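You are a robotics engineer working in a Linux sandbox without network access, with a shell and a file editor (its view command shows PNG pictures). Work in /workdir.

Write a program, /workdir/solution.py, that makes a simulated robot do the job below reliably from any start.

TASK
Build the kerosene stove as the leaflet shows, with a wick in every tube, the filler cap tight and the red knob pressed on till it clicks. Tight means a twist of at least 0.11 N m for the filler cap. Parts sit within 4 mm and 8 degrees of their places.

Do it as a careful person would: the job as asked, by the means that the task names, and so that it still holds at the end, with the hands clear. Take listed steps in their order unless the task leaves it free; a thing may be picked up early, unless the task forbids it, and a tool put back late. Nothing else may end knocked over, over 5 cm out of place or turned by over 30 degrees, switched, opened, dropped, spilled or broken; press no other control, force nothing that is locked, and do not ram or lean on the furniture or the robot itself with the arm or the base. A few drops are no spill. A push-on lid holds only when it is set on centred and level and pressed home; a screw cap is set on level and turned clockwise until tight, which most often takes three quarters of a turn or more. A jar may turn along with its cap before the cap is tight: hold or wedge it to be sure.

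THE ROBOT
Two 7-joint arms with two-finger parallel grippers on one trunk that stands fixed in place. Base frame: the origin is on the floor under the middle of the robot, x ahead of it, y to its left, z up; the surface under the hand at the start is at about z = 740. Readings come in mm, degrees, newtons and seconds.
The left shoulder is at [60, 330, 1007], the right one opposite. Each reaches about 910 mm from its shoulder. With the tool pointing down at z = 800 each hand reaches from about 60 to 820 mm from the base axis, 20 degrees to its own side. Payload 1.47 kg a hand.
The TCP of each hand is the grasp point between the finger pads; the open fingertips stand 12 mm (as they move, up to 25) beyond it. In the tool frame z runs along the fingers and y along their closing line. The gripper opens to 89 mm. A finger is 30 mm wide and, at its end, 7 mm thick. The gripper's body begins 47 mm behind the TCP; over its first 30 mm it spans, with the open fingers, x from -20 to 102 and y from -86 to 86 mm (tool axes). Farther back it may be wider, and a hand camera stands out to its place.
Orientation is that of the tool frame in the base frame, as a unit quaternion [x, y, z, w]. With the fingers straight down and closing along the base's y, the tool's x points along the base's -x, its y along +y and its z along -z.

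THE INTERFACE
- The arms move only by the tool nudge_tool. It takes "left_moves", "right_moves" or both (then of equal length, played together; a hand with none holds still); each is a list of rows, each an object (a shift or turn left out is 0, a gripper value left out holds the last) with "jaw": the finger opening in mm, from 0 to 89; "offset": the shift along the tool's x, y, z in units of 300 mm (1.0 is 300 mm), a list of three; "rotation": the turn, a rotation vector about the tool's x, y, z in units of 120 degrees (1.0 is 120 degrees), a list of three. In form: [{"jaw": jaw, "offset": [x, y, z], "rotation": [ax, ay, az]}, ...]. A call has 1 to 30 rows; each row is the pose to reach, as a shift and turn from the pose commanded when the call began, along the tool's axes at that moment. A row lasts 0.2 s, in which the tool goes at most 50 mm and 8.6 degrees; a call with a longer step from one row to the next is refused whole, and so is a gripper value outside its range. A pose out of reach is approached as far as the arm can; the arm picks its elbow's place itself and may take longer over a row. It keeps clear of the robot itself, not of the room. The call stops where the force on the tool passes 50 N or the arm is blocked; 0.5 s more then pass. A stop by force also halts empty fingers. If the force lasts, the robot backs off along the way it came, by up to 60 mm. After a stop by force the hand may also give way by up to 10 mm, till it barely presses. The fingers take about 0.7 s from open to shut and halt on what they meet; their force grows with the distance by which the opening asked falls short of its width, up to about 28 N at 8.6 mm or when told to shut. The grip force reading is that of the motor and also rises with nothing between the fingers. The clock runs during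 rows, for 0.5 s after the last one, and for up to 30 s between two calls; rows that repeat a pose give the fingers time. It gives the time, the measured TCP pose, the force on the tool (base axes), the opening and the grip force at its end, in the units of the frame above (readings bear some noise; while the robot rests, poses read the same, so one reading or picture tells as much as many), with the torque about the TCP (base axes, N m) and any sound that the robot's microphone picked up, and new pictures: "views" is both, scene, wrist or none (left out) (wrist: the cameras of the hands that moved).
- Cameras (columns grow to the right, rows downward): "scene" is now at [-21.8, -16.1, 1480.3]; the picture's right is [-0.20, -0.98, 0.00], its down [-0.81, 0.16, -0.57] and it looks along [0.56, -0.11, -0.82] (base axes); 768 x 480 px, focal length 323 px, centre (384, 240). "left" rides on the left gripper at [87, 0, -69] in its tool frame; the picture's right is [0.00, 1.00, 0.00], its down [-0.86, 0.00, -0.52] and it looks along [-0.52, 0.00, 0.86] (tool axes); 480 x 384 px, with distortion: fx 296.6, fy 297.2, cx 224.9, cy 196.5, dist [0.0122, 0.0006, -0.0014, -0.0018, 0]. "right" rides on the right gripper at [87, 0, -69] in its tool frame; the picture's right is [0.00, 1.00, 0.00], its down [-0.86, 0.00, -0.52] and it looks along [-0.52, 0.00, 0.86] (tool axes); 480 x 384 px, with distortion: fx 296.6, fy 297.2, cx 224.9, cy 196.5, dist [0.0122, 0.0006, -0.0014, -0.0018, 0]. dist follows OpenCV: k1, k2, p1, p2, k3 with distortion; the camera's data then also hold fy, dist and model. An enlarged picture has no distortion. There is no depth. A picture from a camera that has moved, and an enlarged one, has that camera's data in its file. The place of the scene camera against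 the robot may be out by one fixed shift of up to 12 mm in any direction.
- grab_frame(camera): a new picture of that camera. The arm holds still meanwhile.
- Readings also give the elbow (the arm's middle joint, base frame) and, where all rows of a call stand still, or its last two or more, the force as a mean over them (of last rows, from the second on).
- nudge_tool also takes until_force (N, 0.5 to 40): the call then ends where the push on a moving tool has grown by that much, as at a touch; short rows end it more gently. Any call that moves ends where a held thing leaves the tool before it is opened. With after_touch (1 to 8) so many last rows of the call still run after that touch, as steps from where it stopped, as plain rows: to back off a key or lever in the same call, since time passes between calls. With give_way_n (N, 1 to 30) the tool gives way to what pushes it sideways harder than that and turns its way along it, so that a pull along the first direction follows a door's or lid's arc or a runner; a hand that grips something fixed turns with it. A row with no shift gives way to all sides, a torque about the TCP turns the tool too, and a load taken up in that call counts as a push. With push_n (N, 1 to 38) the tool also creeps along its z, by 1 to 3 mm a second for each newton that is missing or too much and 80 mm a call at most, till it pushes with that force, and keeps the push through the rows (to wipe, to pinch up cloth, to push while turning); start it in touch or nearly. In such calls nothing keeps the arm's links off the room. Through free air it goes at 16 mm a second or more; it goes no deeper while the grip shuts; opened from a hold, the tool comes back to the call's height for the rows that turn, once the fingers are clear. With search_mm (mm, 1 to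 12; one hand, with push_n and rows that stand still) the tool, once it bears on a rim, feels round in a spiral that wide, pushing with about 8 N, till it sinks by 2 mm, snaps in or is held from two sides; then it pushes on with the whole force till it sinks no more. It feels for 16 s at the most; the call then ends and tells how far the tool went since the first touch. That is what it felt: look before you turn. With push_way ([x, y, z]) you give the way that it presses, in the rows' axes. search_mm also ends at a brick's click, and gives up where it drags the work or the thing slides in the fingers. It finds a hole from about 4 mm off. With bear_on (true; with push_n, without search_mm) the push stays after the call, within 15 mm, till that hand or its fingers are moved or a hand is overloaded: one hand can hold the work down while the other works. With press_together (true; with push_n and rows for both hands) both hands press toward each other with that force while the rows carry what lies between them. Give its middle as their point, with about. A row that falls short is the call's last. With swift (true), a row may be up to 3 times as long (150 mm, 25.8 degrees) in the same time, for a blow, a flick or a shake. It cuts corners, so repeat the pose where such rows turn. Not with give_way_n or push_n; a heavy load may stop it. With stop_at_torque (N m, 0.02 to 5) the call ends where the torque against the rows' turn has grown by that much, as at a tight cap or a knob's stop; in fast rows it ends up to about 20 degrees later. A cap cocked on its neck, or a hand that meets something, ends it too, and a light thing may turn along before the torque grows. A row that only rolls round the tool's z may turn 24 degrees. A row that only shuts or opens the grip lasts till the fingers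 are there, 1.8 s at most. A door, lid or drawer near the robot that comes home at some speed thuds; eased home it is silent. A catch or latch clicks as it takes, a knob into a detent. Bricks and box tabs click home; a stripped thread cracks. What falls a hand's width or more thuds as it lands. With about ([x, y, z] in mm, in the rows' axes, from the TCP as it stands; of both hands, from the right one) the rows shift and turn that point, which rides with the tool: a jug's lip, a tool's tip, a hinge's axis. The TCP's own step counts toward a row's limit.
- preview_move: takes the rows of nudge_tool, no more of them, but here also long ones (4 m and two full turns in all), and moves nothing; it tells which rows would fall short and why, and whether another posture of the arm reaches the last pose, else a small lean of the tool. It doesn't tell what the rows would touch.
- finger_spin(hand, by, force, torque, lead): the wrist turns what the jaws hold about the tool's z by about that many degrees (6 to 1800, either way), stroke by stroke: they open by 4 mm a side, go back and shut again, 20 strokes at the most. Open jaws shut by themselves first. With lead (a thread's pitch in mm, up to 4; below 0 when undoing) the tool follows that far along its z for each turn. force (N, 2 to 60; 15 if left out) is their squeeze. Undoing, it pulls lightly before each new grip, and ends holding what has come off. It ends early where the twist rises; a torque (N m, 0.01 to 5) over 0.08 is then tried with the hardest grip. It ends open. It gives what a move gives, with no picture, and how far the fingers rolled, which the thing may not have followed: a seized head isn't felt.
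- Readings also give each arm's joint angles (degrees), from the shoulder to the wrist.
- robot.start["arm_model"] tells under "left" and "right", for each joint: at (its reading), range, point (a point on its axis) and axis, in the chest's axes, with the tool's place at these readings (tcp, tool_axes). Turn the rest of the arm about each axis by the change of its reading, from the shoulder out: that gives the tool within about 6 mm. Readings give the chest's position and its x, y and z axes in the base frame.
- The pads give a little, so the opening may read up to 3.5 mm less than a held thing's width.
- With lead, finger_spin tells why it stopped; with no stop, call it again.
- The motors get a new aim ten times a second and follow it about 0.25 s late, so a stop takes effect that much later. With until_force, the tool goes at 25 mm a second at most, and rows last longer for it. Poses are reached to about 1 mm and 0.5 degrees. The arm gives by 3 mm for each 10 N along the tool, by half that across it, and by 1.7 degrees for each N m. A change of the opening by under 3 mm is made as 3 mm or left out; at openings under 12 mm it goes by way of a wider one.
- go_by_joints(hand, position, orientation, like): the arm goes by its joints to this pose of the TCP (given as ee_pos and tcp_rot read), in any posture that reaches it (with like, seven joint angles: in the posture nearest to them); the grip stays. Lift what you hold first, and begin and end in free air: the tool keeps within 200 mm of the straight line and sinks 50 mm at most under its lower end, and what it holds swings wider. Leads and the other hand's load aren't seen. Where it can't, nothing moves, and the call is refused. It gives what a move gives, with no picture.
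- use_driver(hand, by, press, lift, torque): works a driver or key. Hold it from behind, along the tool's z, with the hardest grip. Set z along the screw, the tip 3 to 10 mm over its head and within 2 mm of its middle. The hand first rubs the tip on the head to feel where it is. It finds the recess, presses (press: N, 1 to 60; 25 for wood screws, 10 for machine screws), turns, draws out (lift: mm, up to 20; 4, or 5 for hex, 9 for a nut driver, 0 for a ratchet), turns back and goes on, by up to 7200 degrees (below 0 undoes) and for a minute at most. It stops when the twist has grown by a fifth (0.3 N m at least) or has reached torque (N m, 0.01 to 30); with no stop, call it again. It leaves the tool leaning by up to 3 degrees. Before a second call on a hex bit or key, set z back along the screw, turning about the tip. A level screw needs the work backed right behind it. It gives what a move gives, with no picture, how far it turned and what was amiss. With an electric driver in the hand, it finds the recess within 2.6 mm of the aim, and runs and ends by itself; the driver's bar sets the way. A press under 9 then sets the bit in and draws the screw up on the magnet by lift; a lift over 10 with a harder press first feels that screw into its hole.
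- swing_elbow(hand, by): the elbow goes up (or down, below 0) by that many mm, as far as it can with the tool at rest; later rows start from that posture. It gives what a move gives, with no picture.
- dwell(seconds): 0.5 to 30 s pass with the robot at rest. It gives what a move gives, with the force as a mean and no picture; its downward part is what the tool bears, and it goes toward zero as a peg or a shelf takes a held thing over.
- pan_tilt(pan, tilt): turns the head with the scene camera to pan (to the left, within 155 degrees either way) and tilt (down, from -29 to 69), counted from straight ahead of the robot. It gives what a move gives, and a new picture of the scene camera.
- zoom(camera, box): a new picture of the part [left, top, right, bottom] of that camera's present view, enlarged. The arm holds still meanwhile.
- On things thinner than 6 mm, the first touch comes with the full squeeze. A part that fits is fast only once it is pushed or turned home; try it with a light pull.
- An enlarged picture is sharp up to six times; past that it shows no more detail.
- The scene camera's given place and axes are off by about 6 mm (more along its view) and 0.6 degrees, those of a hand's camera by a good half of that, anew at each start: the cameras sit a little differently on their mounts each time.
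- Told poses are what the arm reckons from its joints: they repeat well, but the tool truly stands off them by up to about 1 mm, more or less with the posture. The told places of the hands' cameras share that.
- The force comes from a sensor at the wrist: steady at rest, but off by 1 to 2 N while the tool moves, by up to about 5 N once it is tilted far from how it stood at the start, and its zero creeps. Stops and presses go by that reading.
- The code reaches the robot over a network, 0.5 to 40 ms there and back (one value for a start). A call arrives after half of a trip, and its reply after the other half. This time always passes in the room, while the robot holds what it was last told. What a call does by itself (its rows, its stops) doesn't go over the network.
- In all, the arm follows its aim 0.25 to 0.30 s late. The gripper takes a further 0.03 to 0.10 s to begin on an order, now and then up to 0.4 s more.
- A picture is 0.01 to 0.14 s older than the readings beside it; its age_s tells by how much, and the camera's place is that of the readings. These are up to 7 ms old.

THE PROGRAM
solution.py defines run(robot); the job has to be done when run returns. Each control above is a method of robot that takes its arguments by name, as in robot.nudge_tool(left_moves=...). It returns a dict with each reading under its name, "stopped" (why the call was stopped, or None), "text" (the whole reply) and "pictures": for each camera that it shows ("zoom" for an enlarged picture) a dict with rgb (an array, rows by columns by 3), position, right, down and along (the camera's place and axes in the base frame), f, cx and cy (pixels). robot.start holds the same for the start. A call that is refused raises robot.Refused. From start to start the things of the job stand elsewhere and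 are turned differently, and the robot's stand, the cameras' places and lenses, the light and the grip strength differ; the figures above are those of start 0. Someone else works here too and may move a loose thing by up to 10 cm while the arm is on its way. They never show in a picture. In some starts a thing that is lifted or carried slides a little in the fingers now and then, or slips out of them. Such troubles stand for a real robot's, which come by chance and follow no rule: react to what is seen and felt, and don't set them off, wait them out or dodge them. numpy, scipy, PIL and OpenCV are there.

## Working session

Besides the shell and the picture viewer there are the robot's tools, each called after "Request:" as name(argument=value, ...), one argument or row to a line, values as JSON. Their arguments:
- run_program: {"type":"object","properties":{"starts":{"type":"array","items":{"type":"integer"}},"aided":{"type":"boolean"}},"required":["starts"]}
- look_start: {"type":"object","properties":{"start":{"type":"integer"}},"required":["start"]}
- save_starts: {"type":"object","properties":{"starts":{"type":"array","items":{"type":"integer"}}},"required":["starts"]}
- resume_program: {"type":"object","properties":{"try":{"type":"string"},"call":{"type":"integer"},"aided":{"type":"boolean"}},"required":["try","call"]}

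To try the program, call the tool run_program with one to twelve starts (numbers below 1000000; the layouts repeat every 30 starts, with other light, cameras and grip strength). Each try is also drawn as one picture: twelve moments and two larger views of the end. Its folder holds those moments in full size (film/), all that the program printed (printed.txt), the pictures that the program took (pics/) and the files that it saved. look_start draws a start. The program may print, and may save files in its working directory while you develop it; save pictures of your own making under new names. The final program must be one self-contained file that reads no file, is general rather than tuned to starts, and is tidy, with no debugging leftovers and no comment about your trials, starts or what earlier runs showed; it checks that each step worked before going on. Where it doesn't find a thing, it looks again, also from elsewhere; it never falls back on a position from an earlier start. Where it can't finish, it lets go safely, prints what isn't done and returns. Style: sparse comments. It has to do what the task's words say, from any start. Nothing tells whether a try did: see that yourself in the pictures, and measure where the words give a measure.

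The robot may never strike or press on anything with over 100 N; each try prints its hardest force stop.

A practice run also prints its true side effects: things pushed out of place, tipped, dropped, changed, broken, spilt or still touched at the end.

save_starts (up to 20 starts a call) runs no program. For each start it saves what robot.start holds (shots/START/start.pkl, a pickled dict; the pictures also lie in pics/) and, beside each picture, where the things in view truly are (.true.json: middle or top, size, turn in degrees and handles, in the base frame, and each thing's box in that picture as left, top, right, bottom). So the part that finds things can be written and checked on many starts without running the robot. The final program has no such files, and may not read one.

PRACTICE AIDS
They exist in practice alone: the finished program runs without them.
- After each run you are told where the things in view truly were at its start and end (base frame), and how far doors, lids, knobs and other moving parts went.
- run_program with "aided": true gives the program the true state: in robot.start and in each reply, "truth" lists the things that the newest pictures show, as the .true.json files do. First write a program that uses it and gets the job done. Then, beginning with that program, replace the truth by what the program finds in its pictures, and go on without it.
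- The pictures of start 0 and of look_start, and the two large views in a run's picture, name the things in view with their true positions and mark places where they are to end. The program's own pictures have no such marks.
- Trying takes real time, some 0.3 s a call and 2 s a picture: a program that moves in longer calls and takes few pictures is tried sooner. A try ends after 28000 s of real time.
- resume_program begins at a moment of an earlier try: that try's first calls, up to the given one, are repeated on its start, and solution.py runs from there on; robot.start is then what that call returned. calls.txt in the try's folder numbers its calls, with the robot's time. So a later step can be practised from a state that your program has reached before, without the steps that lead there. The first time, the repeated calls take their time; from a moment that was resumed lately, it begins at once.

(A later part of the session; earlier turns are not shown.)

Request:
run_program(
  starts=[268,269,270,271,272,273,274,275,276,277],
)

```text
start 268: the program ran to its end; ended at 989 s after 626 calls; force stops 0; side effects: none; picture: runs/052_start268/film.png
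truly, at the start (base frame, mm): stove tank middle [519.0, -40.0, 790.0], turned -89.0 degrees; wick middle [357.0, 345.0, 776.0], turned -88.0 degrees; wick middle [359.0, 305.0, 776.0], turned -88.0 degrees; wick middle [360.0, 265.0, 776.0], turned -88.0 degrees; wick middle [362.0, 225.0, 776.0], turned -88.0 degrees; wick middle [364.0, 185.0, 776.0], turned -88.0 degrees; wick middle [399.0, 347.0, 776.0], turned -88.0 degrees; wick middle [401.0, 307.0, 776.0], turned -88.0 degrees; wick middle [402.0, 267.0, 776.0], turned -88.0 degrees; wick middle [404.0, 227.0, 776.0], turned -88.0 degrees; wick middle [405.0, 187.0, 776.0], turned -88.0 degrees; inner sleeve middle [343.0, -57.0, 782.0], turned 65.0 degrees; outer sleeve middle [364.0, -335.0, 799.0], turned 12.0 degrees; heat shield middle [486.0, -501.0, 804.0], turned 93.0 degrees; flame spreader middle [493.0, -240.0, 762.0], turned -88.0 degrees; stove leg middle [329.0, -236.0, 818.0], turned -88.0 degrees
truly, at the end (base frame, mm): stove tank middle [520.0, -40.0, 790.0], turned -89.0 degrees; wick middle [477.0, -42.0, 838.0], turned -127.0 degrees; wick middle [485.0, -67.0, 838.0], turned -127.0 degrees; wick middle [508.0, -83.0, 838.0], turned -116.0 degrees; wick middle [535.0, -82.0, 838.0], turned -111.0 degrees; wick middle [556.0, -66.0, 838.0], turned -101.0 degrees; wick middle [485.0, -15.0, 838.0], turned -131.0 degrees; wick middle [506.0, 1.0, 838.0], turned -166.0 degrees; wick middle [533.0, 2.0, 838.0], turned -104.0 degrees; wick middle [556.0, -15.0, 838.0], turned -107.0 degrees; wick middle [564.0, -40.0, 838.0], turned -101.0 degrees; inner sleeve middle [521.0, -40.0, 853.0], turned 51.0 degrees; outer sleeve middle [521.0, -41.0, 853.0], turned 43.0 degrees; heat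 shield middle [520.0, -40.0, 852.0], turned 146.0 degrees; flame spreader middle [520.0, -40.0, 901.0], turned -71.0 degrees; stove leg middle [472.0, 41.0, 864.0], turned -66.0 degrees
The stove is built.

start 269: the program ran to its end; ended at 975 s after 611 calls; force stops 0; side effects: none; picture: runs/052_start269/film.png
truly, at the start (base frame, mm): stove tank middle [515.0, -40.0, 790.0], turned -90.0 degrees; wick middle [345.0, 355.0, 776.0], turned -90.0 degrees; wick middle [345.0, 315.0, 776.0], turned -90.0 degrees; wick middle [345.0, 275.0, 776.0], turned -90.0 degrees; wick middle [345.0, 235.0, 776.0], turned -90.0 degrees; wick middle [345.0, 195.0, 776.0], turned -90.0 degrees; wick middle [387.0, 355.0, 776.0], turned -90.0 degrees; wick middle [387.0, 315.0, 776.0], turned -90.0 degrees; wick middle [387.0, 275.0, 776.0], turned -90.0 degrees; wick middle [387.0, 235.0, 776.0], turned -90.0 degrees; wick middle [387.0, 195.0, 776.0], turned -90.0 degrees; inner sleeve middle [708.0, -163.0, 782.0], turned 126.0 degrees; outer sleeve middle [344.0, -443.0, 797.0], turned -90.0 degrees; heat shield middle [649.0, -417.0, 804.0], turned 145.0 degrees; flame spreader middle [513.0, -240.0, 762.0], turned -90.0 degrees; stove leg middle [350.0, -230.0, 818.0], turned -90.0 degrees
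truly, at the end (base frame, mm): stove tank middle [516.0, -40.0, 790.0], turned -90.0 degrees; wick middle [473.0, -41.0, 838.0], turned -145.0 degrees; wick middle [481.0, -66.0, 838.0], turned -130.0 degrees; wick middle [502.0, -82.0, 838.0], turned -120.0 degrees; wick middle [530.0, -82.0, 838.0], turned -115.0 degrees; wick middle [552.0, -66.0, 838.0], turned -105.0 degrees; wick middle [480.0, -15.0, 838.0], turned -135.0 degrees; wick middle [503.0, 2.0, 838.0], turned -125.0 degrees; wick middle [530.0, 2.0, 838.0], turned -115.0 degrees; wick middle [552.0, -14.0, 838.0], turned -109.0 degrees; wick middle [560.0, -40.0, 838.0], turned -105.0 degrees; inner sleeve middle [516.0, -40.0, 853.0], turned 146.0 degrees; outer sleeve middle [515.0, -39.0, 853.0], turned -38.0 degrees; heat shield middle [516.0, -41.0, 852.0], turned -176.0 degrees; flame spreader middle [516.0, -41.0, 901.0], turned -70.0 degrees; stove leg middle [468.0, 42.0, 864.0], turned -70.0 degrees
The stove is built.

start 270: the program ran to its end; ended at 989 s after 608 calls; force stops 0; side effects: none; picture: runs/052_start270/film.png
truly, at the start (base frame, mm): stove tank middle [442.0, -39.0, 790.0], turned 176.0 degrees; wick middle [304.0, 354.0, 776.0], turned -91.0 degrees; wick middle [303.0, 314.0, 776.0], turned -91.0 degrees; wick middle [302.0, 274.0, 776.0], turned -91.0 degrees; wick middle [301.0, 235.0, 776.0], turned -91.0 degrees; wick middle [300.0, 195.0, 776.0], turned -91.0 degrees; wick middle [346.0, 353.0, 776.0], turned -91.0 degrees; wick middle [345.0, 313.0, 776.0], turned -91.0 degrees; wick middle [344.0, 273.0, 776.0], turned -91.0 degrees; wick middle [343.0, 233.0, 776.0], turned -91.0 degrees; wick middle [342.0, 193.0,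 776.0], turned -91.0 degrees; inner sleeve middle [347.0, -324.0, 791.0], turned 99.0 degrees; outer sleeve middle [325.0, -488.0, 796.0], turned 131.0 degrees; heat shield middle [594.0, -417.0, 806.0], turned -13.0 degrees; flame spreader middle [481.0, -259.0, 762.0], turned 93.0 degrees; stove leg middle [318.0, -239.0, 818.0], turned -87.0 degrees
truly, at the end (base frame, mm): stove tank middle [443.0, -39.0, 790.0], turned 176.0 degrees; wick middle [440.0, -84.0, 838.0], turned -126.0 degrees; wick middle [467.0, -77.0, 838.0], turned -116.0 degrees; wick middle [403.0, -23.0, 838.0], turned -141.0 degrees; wick middle [421.0, -2.0, 838.0], turned -131.0 degrees; wick middle [447.0, 4.0, 838.0], turned -120.0 degrees; wick middle [472.0, -6.0, 838.0], turned -106.0 degrees; wick middle [486.0, -30.0, 838.0], turned -105.0 degrees; inner sleeve middle [443.0, -39.0, 853.0], turned 135.0 degrees; outer sleeve middle [443.0, -40.0, 853.0], turned -153.0 degrees; heat shield middle [443.0, -39.0, 852.0], turned 34.0 degrees; flame spreader middle [444.0, -39.0, 901.0], turned 119.0 degrees; stove leg middle [365.0, 14.0, 864.0], turned -61.0 degrees; stove leg middle [436.0, -134.0, 864.0], turned -62.0 degrees; stove leg middle [529.0, 2.0, 864.0], turned -61.0 degrees; pot ring middle [442.0, -40.0, 933.0], turned 176.0 degrees
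The stove is built.

start 271: the program ran to its end; ended at 987 s after 614 calls; force stops 0; side effects: none; picture: runs/052_start271/film.png
truly, at the start (base frame, mm): stove tank middle [476.0, 62.0, 790.0], turned -81.0 degrees; wick middle [295.0, 455.0, 776.0], turned -90.0 degrees; wick middle [295.0, 415.0, 776.0], turned -90.0 degrees; wick middle [295.0, 375.0, 776.0], turned -90.0 degrees; wick middle [295.0, 335.0, 776.0], turned -90.0 degrees; wick middle [295.0, 295.0, 776.0], turned -90.0 degrees; wick middle [337.0, 455.0, 776.0], turned -90.0 degrees; wick middle [337.0, 415.0, 776.0], turned -90.0 degrees; wick middle [337.0, 375.0, 776.0], turned -90.0 degrees; wick middle [337.0, 335.0, 776.0], turned -90.0 degrees; wick middle [337.0, 295.0, 776.0], turned -90.0 degrees; inner sleeve middle [754.0, -74.0, 782.0], turned 17.0 degrees; outer sleeve middle [298.0, -350.0, 797.0], turned 171.0 degrees; heat shield middle [493.0, -308.0, 806.0], turned 175.0 degrees; flame spreader middle [463.0, -140.0, 762.0], turned -90.0 degrees; stove leg middle [300.0, -130.0, 818.0], turned -90.0 degrees
truly, at the end (base frame, mm): stove tank middle [476.0, 63.0, 790.0], turned -81.0 degrees; wick middle [433.0, 56.0, 838.0], turned -151.0 degrees; wick middle [445.0, 32.0, 838.0], turned -145.0 degrees; wick middle [470.0, 19.0, 838.0], turned -140.0 degrees; wick middle [497.0, 24.0, 838.0], turned -170.0 degrees; wick middle [516.0, 43.0, 838.0], turned -126.0 degrees; wick middle [437.0, 83.0, 838.0], turned -145.0 degrees; wick middle [457.0, 102.0, 838.0], turned -136.0 degrees; wick middle [483.0, 107.0, 838.0], turned -126.0 degrees; wick middle [508.0, 94.0, 838.0], turned -121.0 degrees; wick middle [519.0, 70.0, 838.0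], turned -111.0 degrees; inner sleeve middle [476.0, 63.0, 853.0], turned 41.0 degrees; outer sleeve middle [477.0, 64.0, 853.0], turned -158.0 degrees; heat shield middle [476.0, 62.0, 852.0], turned -135.0 degrees; flame spreader middle [476.0, 63.0, 901.0], turned -71.0 degrees; stove leg middle [416.0, 137.0, 864.0], turned -75.0 degrees
The stove is built.

start 272: the program ran to its end; ended at 1000 s after 618 calls; force stops 0; side effects: none; picture: runs/052_start272/film.png
truly, at the start (base frame, mm): stove tank middle [528.0, 72.0, 790.0], turned -96.0 degrees; wick middle [345.0, 455.0, 776.0], turned -90.0 degrees; wick middle [345.0, 415.0, 776.0], turned -90.0 degrees; wick middle [345.0, 375.0, 776.0], turned -90.0 degrees; wick middle [345.0, 335.0, 776.0], turned -90.0 degrees; wick middle [345.0, 295.0, 776.0], turned -90.0 degrees; wick middle [387.0, 455.0, 776.0], turned -90.0 degrees; wick middle [387.0, 415.0, 776.0], turned -90.0 degrees; wick middle [387.0, 375.0, 776.0], turned -90.0 degrees; wick middle [387.0, 335.0, 776.0], turned -90.0 degrees; wick middle [387.0, 295.0, 776.0], turned -90.0 degrees; inner sleeve middle [646.0, -159.0, 791.0], turned -35.0 degrees; outer sleeve middle [415.0, -332.0, 799.0], turned -58.0 degrees; heat shield middle [627.0, -355.0, 804.0], turned 20.0 degrees; flame spreader middle [526.0, -144.0, 762.0], turned -98.0 degrees; stove leg middle [367.0, -110.0, 818.0], turned -98.0 degrees
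truly, at the end (base frame, mm): stove tank middle [529.0, 72.0, 790.0], turned -96.0 degrees; wick middle [485.0, 76.0, 838.0], turned -146.0 degrees; wick middle [495.0, 101.0, 838.0], turned -136.0 degrees; wick middle [519.0, 115.0, 838.0], turned -126.0 degrees; wick middle [547.0, 112.0, 838.0], turned -116.0 degrees; wick middle [566.0, 94.0, 838.0], turned -106.0 degrees; wick middle [490.0, 50.0, 838.0], turned -146.0 degrees; wick middle [511.0, 32.0, 838.0], turned -136.0 degrees; wick middle [538.0, 28.0, 838.0], turned -126.0 degrees; wick middle [562.0, 43.0, 838.0], turned -126.0 degrees; wick middle [573.0, 68.0, 838.0], turned -111.0 degrees; inner sleeve middle [529.0, 72.0, 853.0], turned -11.0 degrees; outer sleeve middle [530.0, 71.0, 853.0], turned -23.0 degrees; heat shield middle [529.0, 71.0, 852.0], turned 64.0 degrees; flame spreader middle [530.0, 72.0, 901.0], turned -79.0 degrees; stove leg middle [473.0, -6.0, 864.0], turned -84.0 degrees
The stove is built.

start 273: the program ran to its end; ended at 1013 s after 637 calls; force stops 0; side effects: none; picture: runs/052_start273/film.png
truly, at the start (base frame, mm): stove tank middle [485.0, 11.0, 790.0], turned -91.0 degrees; wick middle [302.0, 401.0, 776.0], turned -91.0 degrees; wick middle [301.0, 361.0, 776.0], turned -91.0 degrees; wick middle [300.0, 321.0, 776.0], turned -91.0 degrees; wick middle [299.0, 281.0, 776.0], turned -91.0 degrees; wick middle [298.0, 241.0, 776.0], turned -91.0 degrees; wick middle [344.0, 400.0, 776.0], turned -91.0 degrees; wick middle [343.0, 360.0, 776.0], turned -91.0 degrees; wick middle [342.0, 320.0, 776.0], turned -91.0 degrees; wick middle [341.0, 280.0, 776.0], turned -91.0 degrees; wick middle [340.0, 240.0, 776.0], turned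 -91.0 degrees; inner sleeve middle [608.0, -214.0, 788.0], turned 5.0 degrees; outer sleeve middle [378.0, -423.0, 799.0], turned -106.0 degrees; heat shield middle [555.0, -401.0, 804.0], turned -171.0 degrees; flame spreader middle [450.0, -228.0, 762.0], turned 137.0 degrees; stove leg middle [289.0, -176.0, 818.0], turned -93.0 degrees
truly, at the end (base frame, mm): stove tank middle [484.0, 12.0, 790.0], turned -91.0 degrees; wick middle [441.0, 13.0, 838.0], turned -153.0 degrees; wick middle [449.0, 39.0, 838.0], turned 177.0 degrees; wick middle [472.0, 54.0, 838.0], turned -123.0 degrees; wick middle [498.0, 53.0, 838.0], turned -113.0 degrees; wick middle [520.0, 36.0, 838.0], turned -103.0 degrees; wick middle [448.0, -13.0, 838.0], turned -153.0 degrees; wick middle [469.0, -30.0, 838.0], turned -138.0 degrees; wick middle [496.0, -30.0, 838.0], turned -128.0 degrees; wick middle [520.0, -15.0, 838.0], turned -123.0 degrees; wick middle [528.0, 11.0, 838.0], turned -108.0 degrees; inner sleeve middle [483.0, 11.0, 853.0], turned 33.0 degrees; outer sleeve middle [484.0, 13.0, 853.0], turned -47.0 degrees; heat shield middle [483.0, 12.0, 852.0], turned -124.0 degrees; flame spreader middle [484.0, 11.0, 901.0], turned 160.0 degrees; stove leg middle [434.0, -69.0, 864.0], turned -74.0 degrees
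The stove is built.

start 274: the program ran to its end; ended at 989 s after 612 calls; force stops 0; side effects: none; picture: runs/052_start274/film.png
truly, at the start (base frame, mm): stove tank middle [549.0, -61.0, 790.0], turned -91.0 degrees; wick middle [395.0, 355.0, 776.0], turned -90.0 degrees; wick middle [395.0, 315.0, 776.0], turned -90.0 degrees; wick middle [395.0, 275.0, 776.0], turned -90.0 degrees; wick middle [395.0, 235.0, 776.0], turned -90.0 degrees; wick middle [395.0, 195.0, 776.0], turned -90.0 degrees; wick middle [437.0, 355.0, 776.0], turned -90.0 degrees; wick middle [437.0, 315.0, 776.0], turned -90.0 degrees; wick middle [437.0, 275.0, 776.0], turned -90.0 degrees; wick middle [437.0, 235.0, 776.0], turned -90.0 degrees; wick middle [437.0, 195.0, 776.0], turned -90.0 degrees; inner sleeve middle [470.0, -314.0, 791.0], turned 162.0 degrees; outer sleeve middle [421.0, -488.0, 797.0], turned -137.0 degrees; heat shield middle [644.0, -413.0, 806.0], turned 175.0 degrees; flame spreader middle [563.0, -240.0, 762.0], turned -90.0 degrees; stove leg middle [400.0, -230.0, 818.0], turned -90.0 degrees
truly, at the end (base frame, mm): stove tank middle [550.0, -62.0, 790.0], turned -91.0 degrees; wick middle [506.0, -60.0, 838.0], turned -142.0 degrees; wick middle [514.0, -35.0, 838.0], turned -121.0 degrees; wick middle [536.0, -20.0, 838.0], turned -116.0 degrees; wick middle [564.0, -20.0, 838.0], turned -107.0 degrees; wick middle [586.0, -36.0, 838.0], turned -101.0 degrees; wick middle [513.0, -86.0, 838.0], turned -136.0 degrees; wick middle [535.0, -103.0, 838.0], turned -131.0 degrees; wick middle [562.0, -104.0, 838.0], turned -122.0 degrees; wick middle [585.0, -88.0, 838.0], turned -116.0 degrees; wick middle [593.0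, -62.0, 838.0], turned -106.0 degrees; inner sleeve middle [550.0, -62.0, 853.0], turned -170.0 degrees; outer sleeve middle [549.0, -62.0, 853.0], turned -87.0 degrees; heat shield middle [550.0, -61.0, 852.0], turned -145.0 degrees; flame spreader middle [550.0, -62.0, 901.0], turned -72.0 degrees; stove leg middle [501.0, -143.0, 864.0], turned -91.0 degrees
The stove is built.

start 275: the program ran to its end; ended at 1035 s after 656 calls; force stops 0; side effects: none; picture: runs/052_start275/film.png
truly, at the start (base frame, mm): stove tank middle [520.0, -51.0, 790.0], turned -93.0 degrees; wick middle [387.0, 350.0, 776.0], turned -89.0 degrees; wick middle [388.0, 310.0, 776.0], turned -89.0 degrees; wick middle [389.0, 270.0, 776.0], turned -89.0 degrees; wick middle [390.0, 230.0, 776.0], turned -89.0 degrees; wick middle [390.0, 190.0, 776.0], turned -89.0 degrees; wick middle [429.0, 351.0, 776.0], turned -89.0 degrees; wick middle [430.0, 311.0, 776.0], turned -89.0 degrees; wick middle [431.0, 271.0, 776.0], turned -89.0 degrees; wick middle [432.0, 231.0, 776.0], turned -89.0 degrees; wick middle [432.0, 191.0, 776.0], turned -89.0 degrees; inner sleeve middle [795.0, -73.0, 782.0], turned -179.0 degrees; outer sleeve middle [402.0, -456.0, 797.0], turned 95.0 degrees; heat shield middle [656.0, -431.0, 806.0], turned 6.0 degrees; flame spreader middle [563.0, -240.0, 762.0], turned -90.0 degrees; stove leg middle [400.0, -230.0, 818.0], turned -90.0 degrees
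truly, at the end (base frame, mm): stove tank middle [521.0, -51.0, 790.0], turned -93.0 degrees; wick middle [477.0, -49.0, 838.0], turned -131.0 degrees; wick middle [486.0, -23.0, 838.0], turned -126.0 degrees; wick middle [509.0, -8.0, 838.0], turned -116.0 degrees; wick middle [536.0, -9.0, 838.0], turned -106.0 degrees; wick middle [558.0, -27.0, 838.0], turned -101.0 degrees; wick middle [484.0, -75.0, 838.0], turned -136.0 degrees; wick middle [505.0, -92.0, 838.0], turned -131.0 degrees; wick middle [533.0, -93.0, 838.0], turned -122.0 degrees; wick middle [555.0, -79.0, 838.0], turned -111.0 degrees; wick middle [564.0, -53.0, 838.0], turned -105.0 degrees; inner sleeve middle [522.0, -51.0, 853.0], turned 178.0 degrees; outer sleeve middle [520.0, -51.0, 853.0], turned 141.0 degrees; heat shield middle [521.0, -50.0, 852.0], turned 35.0 degrees; flame spreader middle [522.0, -51.0, 901.0], turned -68.0 degrees; stove leg middle [470.0, -130.0, 864.0], turned -88.0 degrees
Trying again: the flame spreader is not where it was.
The stove is built.

start 276: the program ran to its end; ended at 1071 s after 669 calls; force stops 0; side effects: none; picture: runs/052_start276/film.png
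truly, at the start (base frame, mm): stove tank middle [473.0, -38.0, 790.0], turned 83.0 degrees; wick middle [295.0, 355.0, 776.0], turned -90.0 degrees; wick middle [295.0, 315.0, 776.0], turned -90.0 degrees; wick middle [295.0, 275.0, 776.0], turned -90.0 degrees; wick middle [295.0, 235.0, 776.0], turned -90.0 degrees; wick middle [295.0, 195.0, 776.0], turned -90.0 degrees; wick middle [337.0, 355.0, 776.0], turned -90.0 degrees; wick middle [337.0, 315.0, 776.0], turned -90.0 degrees; wick middle [337.0, 275.0, 776.0], turned -90.0 degrees; wick middle [337.0, 235.0, 776.0], turned -90.0 degrees; wick middle [337.0, 195.0, 776.0], turned -90.0 degrees; inner sleeve middle [670.0, -224.0, 782.0], turned -69.0 degrees; outer sleeve middle [305.0, -404.0, 799.0], turned 28.0 degrees; heat shield middle [544.0, -420.0, 806.0], turned 148.0 degrees; flame spreader middle [463.0, -240.0, 762.0], turned -90.0 degrees; stove leg middle [300.0, -230.0, 818.0], turned -90.0 degrees
truly, at the end (base frame, mm): stove tank middle [472.0, -37.0, 790.0], turned 83.0 degrees; wick middle [491.0, 3.0, 838.0], turned -107.0 degrees; wick middle [434.0, -57.0, 838.0], turned -142.0 degrees; wick middle [453.0, -76.0, 838.0], turned -132.0 degrees; wick middle [480.0, -79.0, 838.0], turned -122.0 degrees; wick middle [504.0, -66.0, 838.0], turned -117.0 degrees; wick middle [516.0, -42.0, 838.0], turned -102.0 degrees; inner sleeve middle [472.0, -37.0, 853.0], turned -42.0 degrees; outer sleeve middle [472.0, -36.0, 853.0], turned 82.0 degrees; heat shield middle [472.0, -37.0, 852.0], turned -169.0 degrees; flame spreader middle [472.0, -37.0, 901.0], turned -67.0 degrees; stove leg middle [378.0, -24.0, 864.0], turned -67.0 degrees; stove leg middle [509.0, -124.0, 864.0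], turned -107.0 degrees; stove leg middle [530.0, 39.0, 864.0], turned -68.0 degrees; pot ring middle [472.0, -37.0, 933.0], turned -157.0 degrees; filler cap middle [436.0, 50.0, 810.0], turned -76.0 degrees
Trying again: the pot ring is not where it was.
The stove is built.

start 277: the program ran to its end; ended at 1035 s after 650 calls; force stops 0; side effects: none; picture: runs/052_start277/film.png
truly, at the start (base frame, mm): stove tank middle [499.0, 51.0, 790.0], turned 7.0 degrees; wick middle [281.0, 459.0, 776.0], turned -90.0 degrees; wick middle [281.0, 419.0, 776.0], turned -90.0 degrees; wick middle [281.0, 379.0, 776.0], turned -90.0 degrees; wick middle [281.0, 339.0, 776.0], turned -90.0 degrees; wick middle [281.0, 299.0, 776.0], turned -90.0 degrees; wick middle [323.0, 459.0, 776.0], turned -90.0 degrees; wick middle [323.0, 419.0, 776.0], turned -90.0 degrees; wick middle [323.0, 379.0, 776.0], turned -90.0 degrees; wick middle [323.0, 339.0, 776.0], turned -90.0 degrees; wick middle [323.0, 299.0, 776.0], turned -90.0 degrees; inner sleeve middle [560.0, -140.0, 791.0], turned -90.0 degrees; outer sleeve middle [301.0, -226.0, 799.0], turned 111.0 degrees; heat shield middle [537.0, -300.0, 806.0], turned -54.0 degrees; flame spreader middle [463.0, -140.0, 762.0], turned -90.0 degrees; stove leg middle [300.0, -130.0, 818.0], turned -90.0 degrees
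truly, at the end (base frame, mm): stove tank middle [432.0, 44.0, 790.0], turned 6.0 degrees; wick middle [454.0, 82.0, 838.0], turned -124.0 degrees; wick middle [392.0, 27.0, 838.0], turned -154.0 degrees; wick middle [410.0, 7.0, 838.0], turned -154.0 degrees; wick middle [436.0, 0.0, 838.0], turned -144.0 degrees; wick middle [461.0, 11.0, 838.0], turned -133.0 degrees; wick middle [475.0, 35.0, 838.0], turned -119.0 degrees; inner sleeve middle [433.0, 45.0, 853.0], turned -64.0 degrees; outer sleeve middle [433.0, 44.0, 853.0], turned 163.0 degrees; heat shield middle [433.0, 44.0, 852.0], turned -7.0 degrees; flame spreader middle [434.0, 45.0, 901.0], turned -69.0 degrees; stove leg middle [355.0, -11.0, 864.0], turned -74.0 degrees; stove leg middle [423.0, 139.0, 864.0], turned -53.0 degrees; stove leg middle [519.0, 6.0, 864.0], turned -84.0 degrees; pot ring middle [433.0, 44.0, 933.0], turned 126.0 degrees; filler cap middle [508.0, 99.0, 810.0], turned -53.0 degrees
Trying again: the red knob is not where it was.
The stove is built.
```

```bash
cd /workdir; python3 dev/ends.py 052; cat dev/ends.py; cat runs/052_start277/printed.txt; ls runs/052_start277
```

```text
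import sys,glob,cv2,numpy as np
ims=[]
for d in sorted(glob.glob(f'/workdir/runs/{sys.argv[1]}_*')):
    p=sorted(glob.glob(d+'/pics/*zoom*.png'),key=lambda s:int(s.split('/')[-1].split('_')[0]))[-1]
    im=cv2.imread(p); im=cv2.resize(im,(320,int(320*im.shape[0]/im.shape[1])),interpolation=cv2.INTER_AREA)
    c=np.zeros((320,320,3),np.uint8); c[:min(320,im.shape[0])]=((im[:320]/255)**0.7*255).astype(np.uint8)
    cv2.putText(c,d[-3:],(4,18),0,0.6,(0,255,255),2); ims.append(c)
ims+=[np.zeros_like(ims[0])]*(-len(ims)%5)
cv2.imwrite('/workdir/view/ends.jpg',np.vstack([np.hstack(ims[i:i+5]) for i in range(0,len(ims),5)]),[cv2.IMWRITE_JPEG_QUALITY,88])
Trying again: the red knob is not where it was.
The stove is built.
calls.txt
film
film.png
pics
printed.txt
solution.py
```

View /workdir/view/ends.jpg

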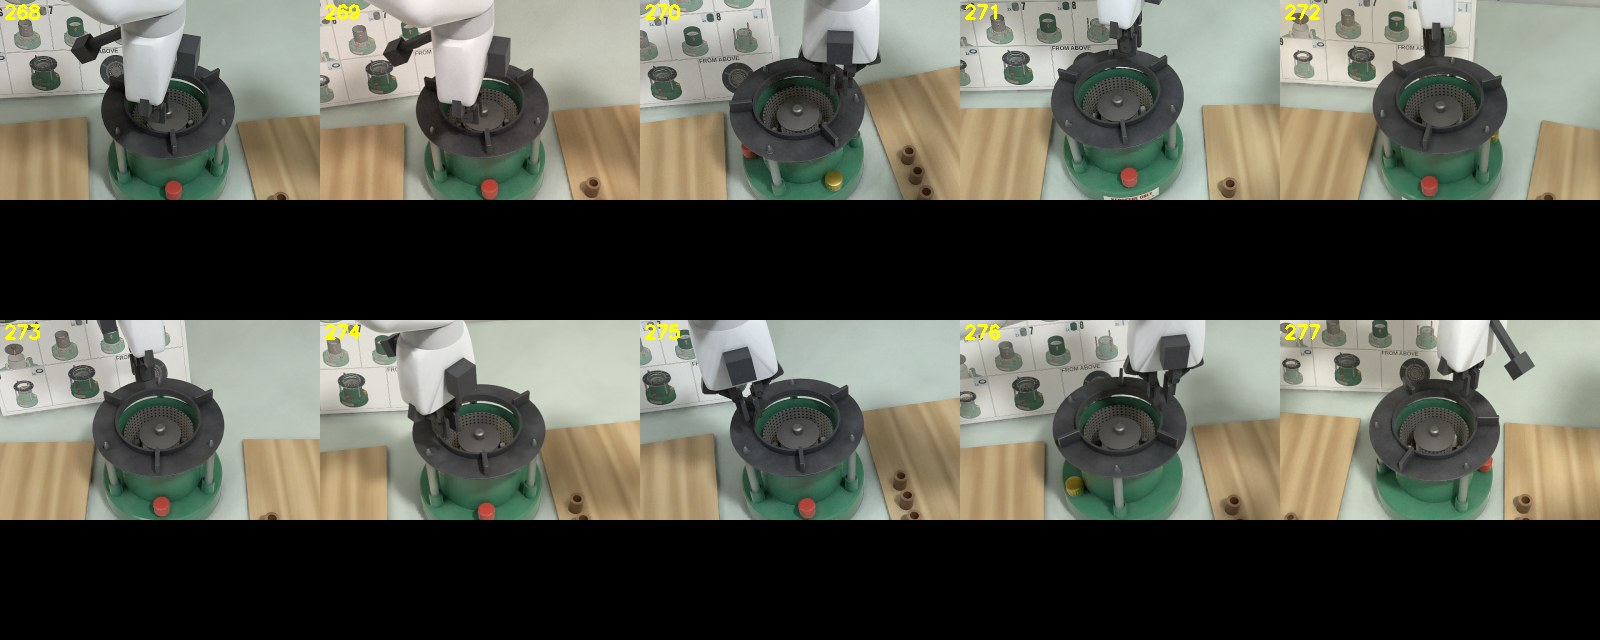

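```bash
cd /workdir; head -c 1500 runs/052_start277/calls.txt; echo; grep -ci "click\|snap" runs/052_*/calls.txt; cat dev/chk.py
```

```text
1 1.8 s nudge_tool
2 6.7 s go_by_joints
3 8.2 s nudge_tool
4 13.3 s go_by_joints
5 13.3 s zoom
6 13.3 s zoom
7 13.3 s zoom
8 13.3 s zoom
9 13.3 s zoom
10 13.3 s zoom
11 13.3 s zoom
12 17.4 s zoom
13 17.5 s preview_move
14 20.8 s nudge_tool
15 20.8 s zoom
16 20.9 s preview_move
17 24.5 s nudge_tool
18 25.6 s nudge_tool
19 25.6 s zoom
20 25.6 s zoom
21 25.7 s preview_move
22 30.1 s nudge_tool
23 30.1 s zoom
24 30.1 s zoom
25 30.2 s preview_move
26 34.5 s nudge_tool
27 34.5 s zoom
28 34.5 s zoom
29 34.7 s preview_move
30 37.8 s nudge_tool
31 37.8 s zoom
32 37.8 s preview_move
33 43.8 s nudge_tool
34 45.5 s nudge_tool
35 47.0 s go_by_joints
36 47.0 s zoom
37 47.2 s preview_move
38 50.9 s nudge_tool
39 50.9 s zoom
40 51.0 s preview_move
41 54.4 s nudge_tool
42 54.4 s zoom
43 54.4 s zoom
44 54.5 s preview_move
45 59.4 s nudge_tool
46 59.4 s zoom
47 59.4 s zoom
48 59.6 s preview_move
49 64.5 s nudge_tool
50 64.5 s zoom
51 64.5 s zoom
52 64.6 s preview_move
53 67.7 s nudge_tool
54 67.8 s zoom
55 67.8 s preview_move
56 73.7 s nudge_tool
57 75.8 s nudge_tool
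58 77.1 s swing_elbow
59 93.7 s preview_move
60 98.8 s nudge_tool
61 102.3 s nudge_tool
62 102.3 s zoom
63 102.5 s preview_move
64 106.8 s nudge_tool
65 106.8 s zoom
66 107.0 s preview_move
67 111.3 s nudge_tool
68 111.3 s zoom
69 111.4 s preview_move
70 114.3 s nudge_tool
71 114.3 s zoom
72 121.0 s preview_move
73 126.2 s nudge_tool
74 130.7 s nudge_tool
75 130.7 s zoom
76 130.9 s preview_move
77 135.2 s nudge_tool
78 135.2 s zoom
runs/052_start268/calls.txt:0
runs/052_start269/calls.txt:0
runs/052_start270/calls.txt:0
runs/052_start271/calls.txt:0
runs/052_start272/calls.txt:0
runs/052_start273/calls.txt:0
runs/052_start274/calls.txt:0
runs/052_start275/calls.txt:0
runs/052_start276/calls.txt:0
runs/052_start277/calls.txt:0
import sys,re,glob,numpy as np
for d in sorted(glob.glob(f'/workdir/runs/{sys.argv[1]}_*')):
    try: L=open(d+'/log.txt').read().split('\n')
    except FileNotFoundError: continue
    tw=[l.split()[-1] for l in L if 'twist 0' in l or 'twist -' in l]
    snap=[re.search(r'F \[(.*?)\]',l)[1].split(',')[-1] for l in L if 'snap' in l]
    wide=sum('160.36' in l and 'way' in l for l in L); kind=None; odd=[]
    for l in L:
        m=re.match(r'==== (.*) go (\d)',l)
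        if m: kind=m[1]
        m=re.search(r'fit(\d+) seated q (\S+) .* d \[(.*?)\] rot \[(.*?)\] lean (\S+)',l)
        if m:
            v=np.array(m[3].split(),float)
            if np.hypot(*v[:2])>2 or abs(v[2])>2 or float(m[2])<0.4: odd.append((kind,m[1],m[2],v.round(1).tolist()))
    sounds=[re.findall(r"'([^']*(?:thud|crack|knock)[^']*)'",l) for l in L]; sounds=[s[0][:50] for s in sounds if s]
    pecks=sum(bool(re.match(r'lowered to \S+ peck [1-9]',l)) for l in L)
    print(d[-3:],'twist',tw[-1:],'snap',snap,'wide',wide,'pecks',pecks,odd,sounds,[l for l in L if 'VmHWM' in l][-1][-16:-6])
```

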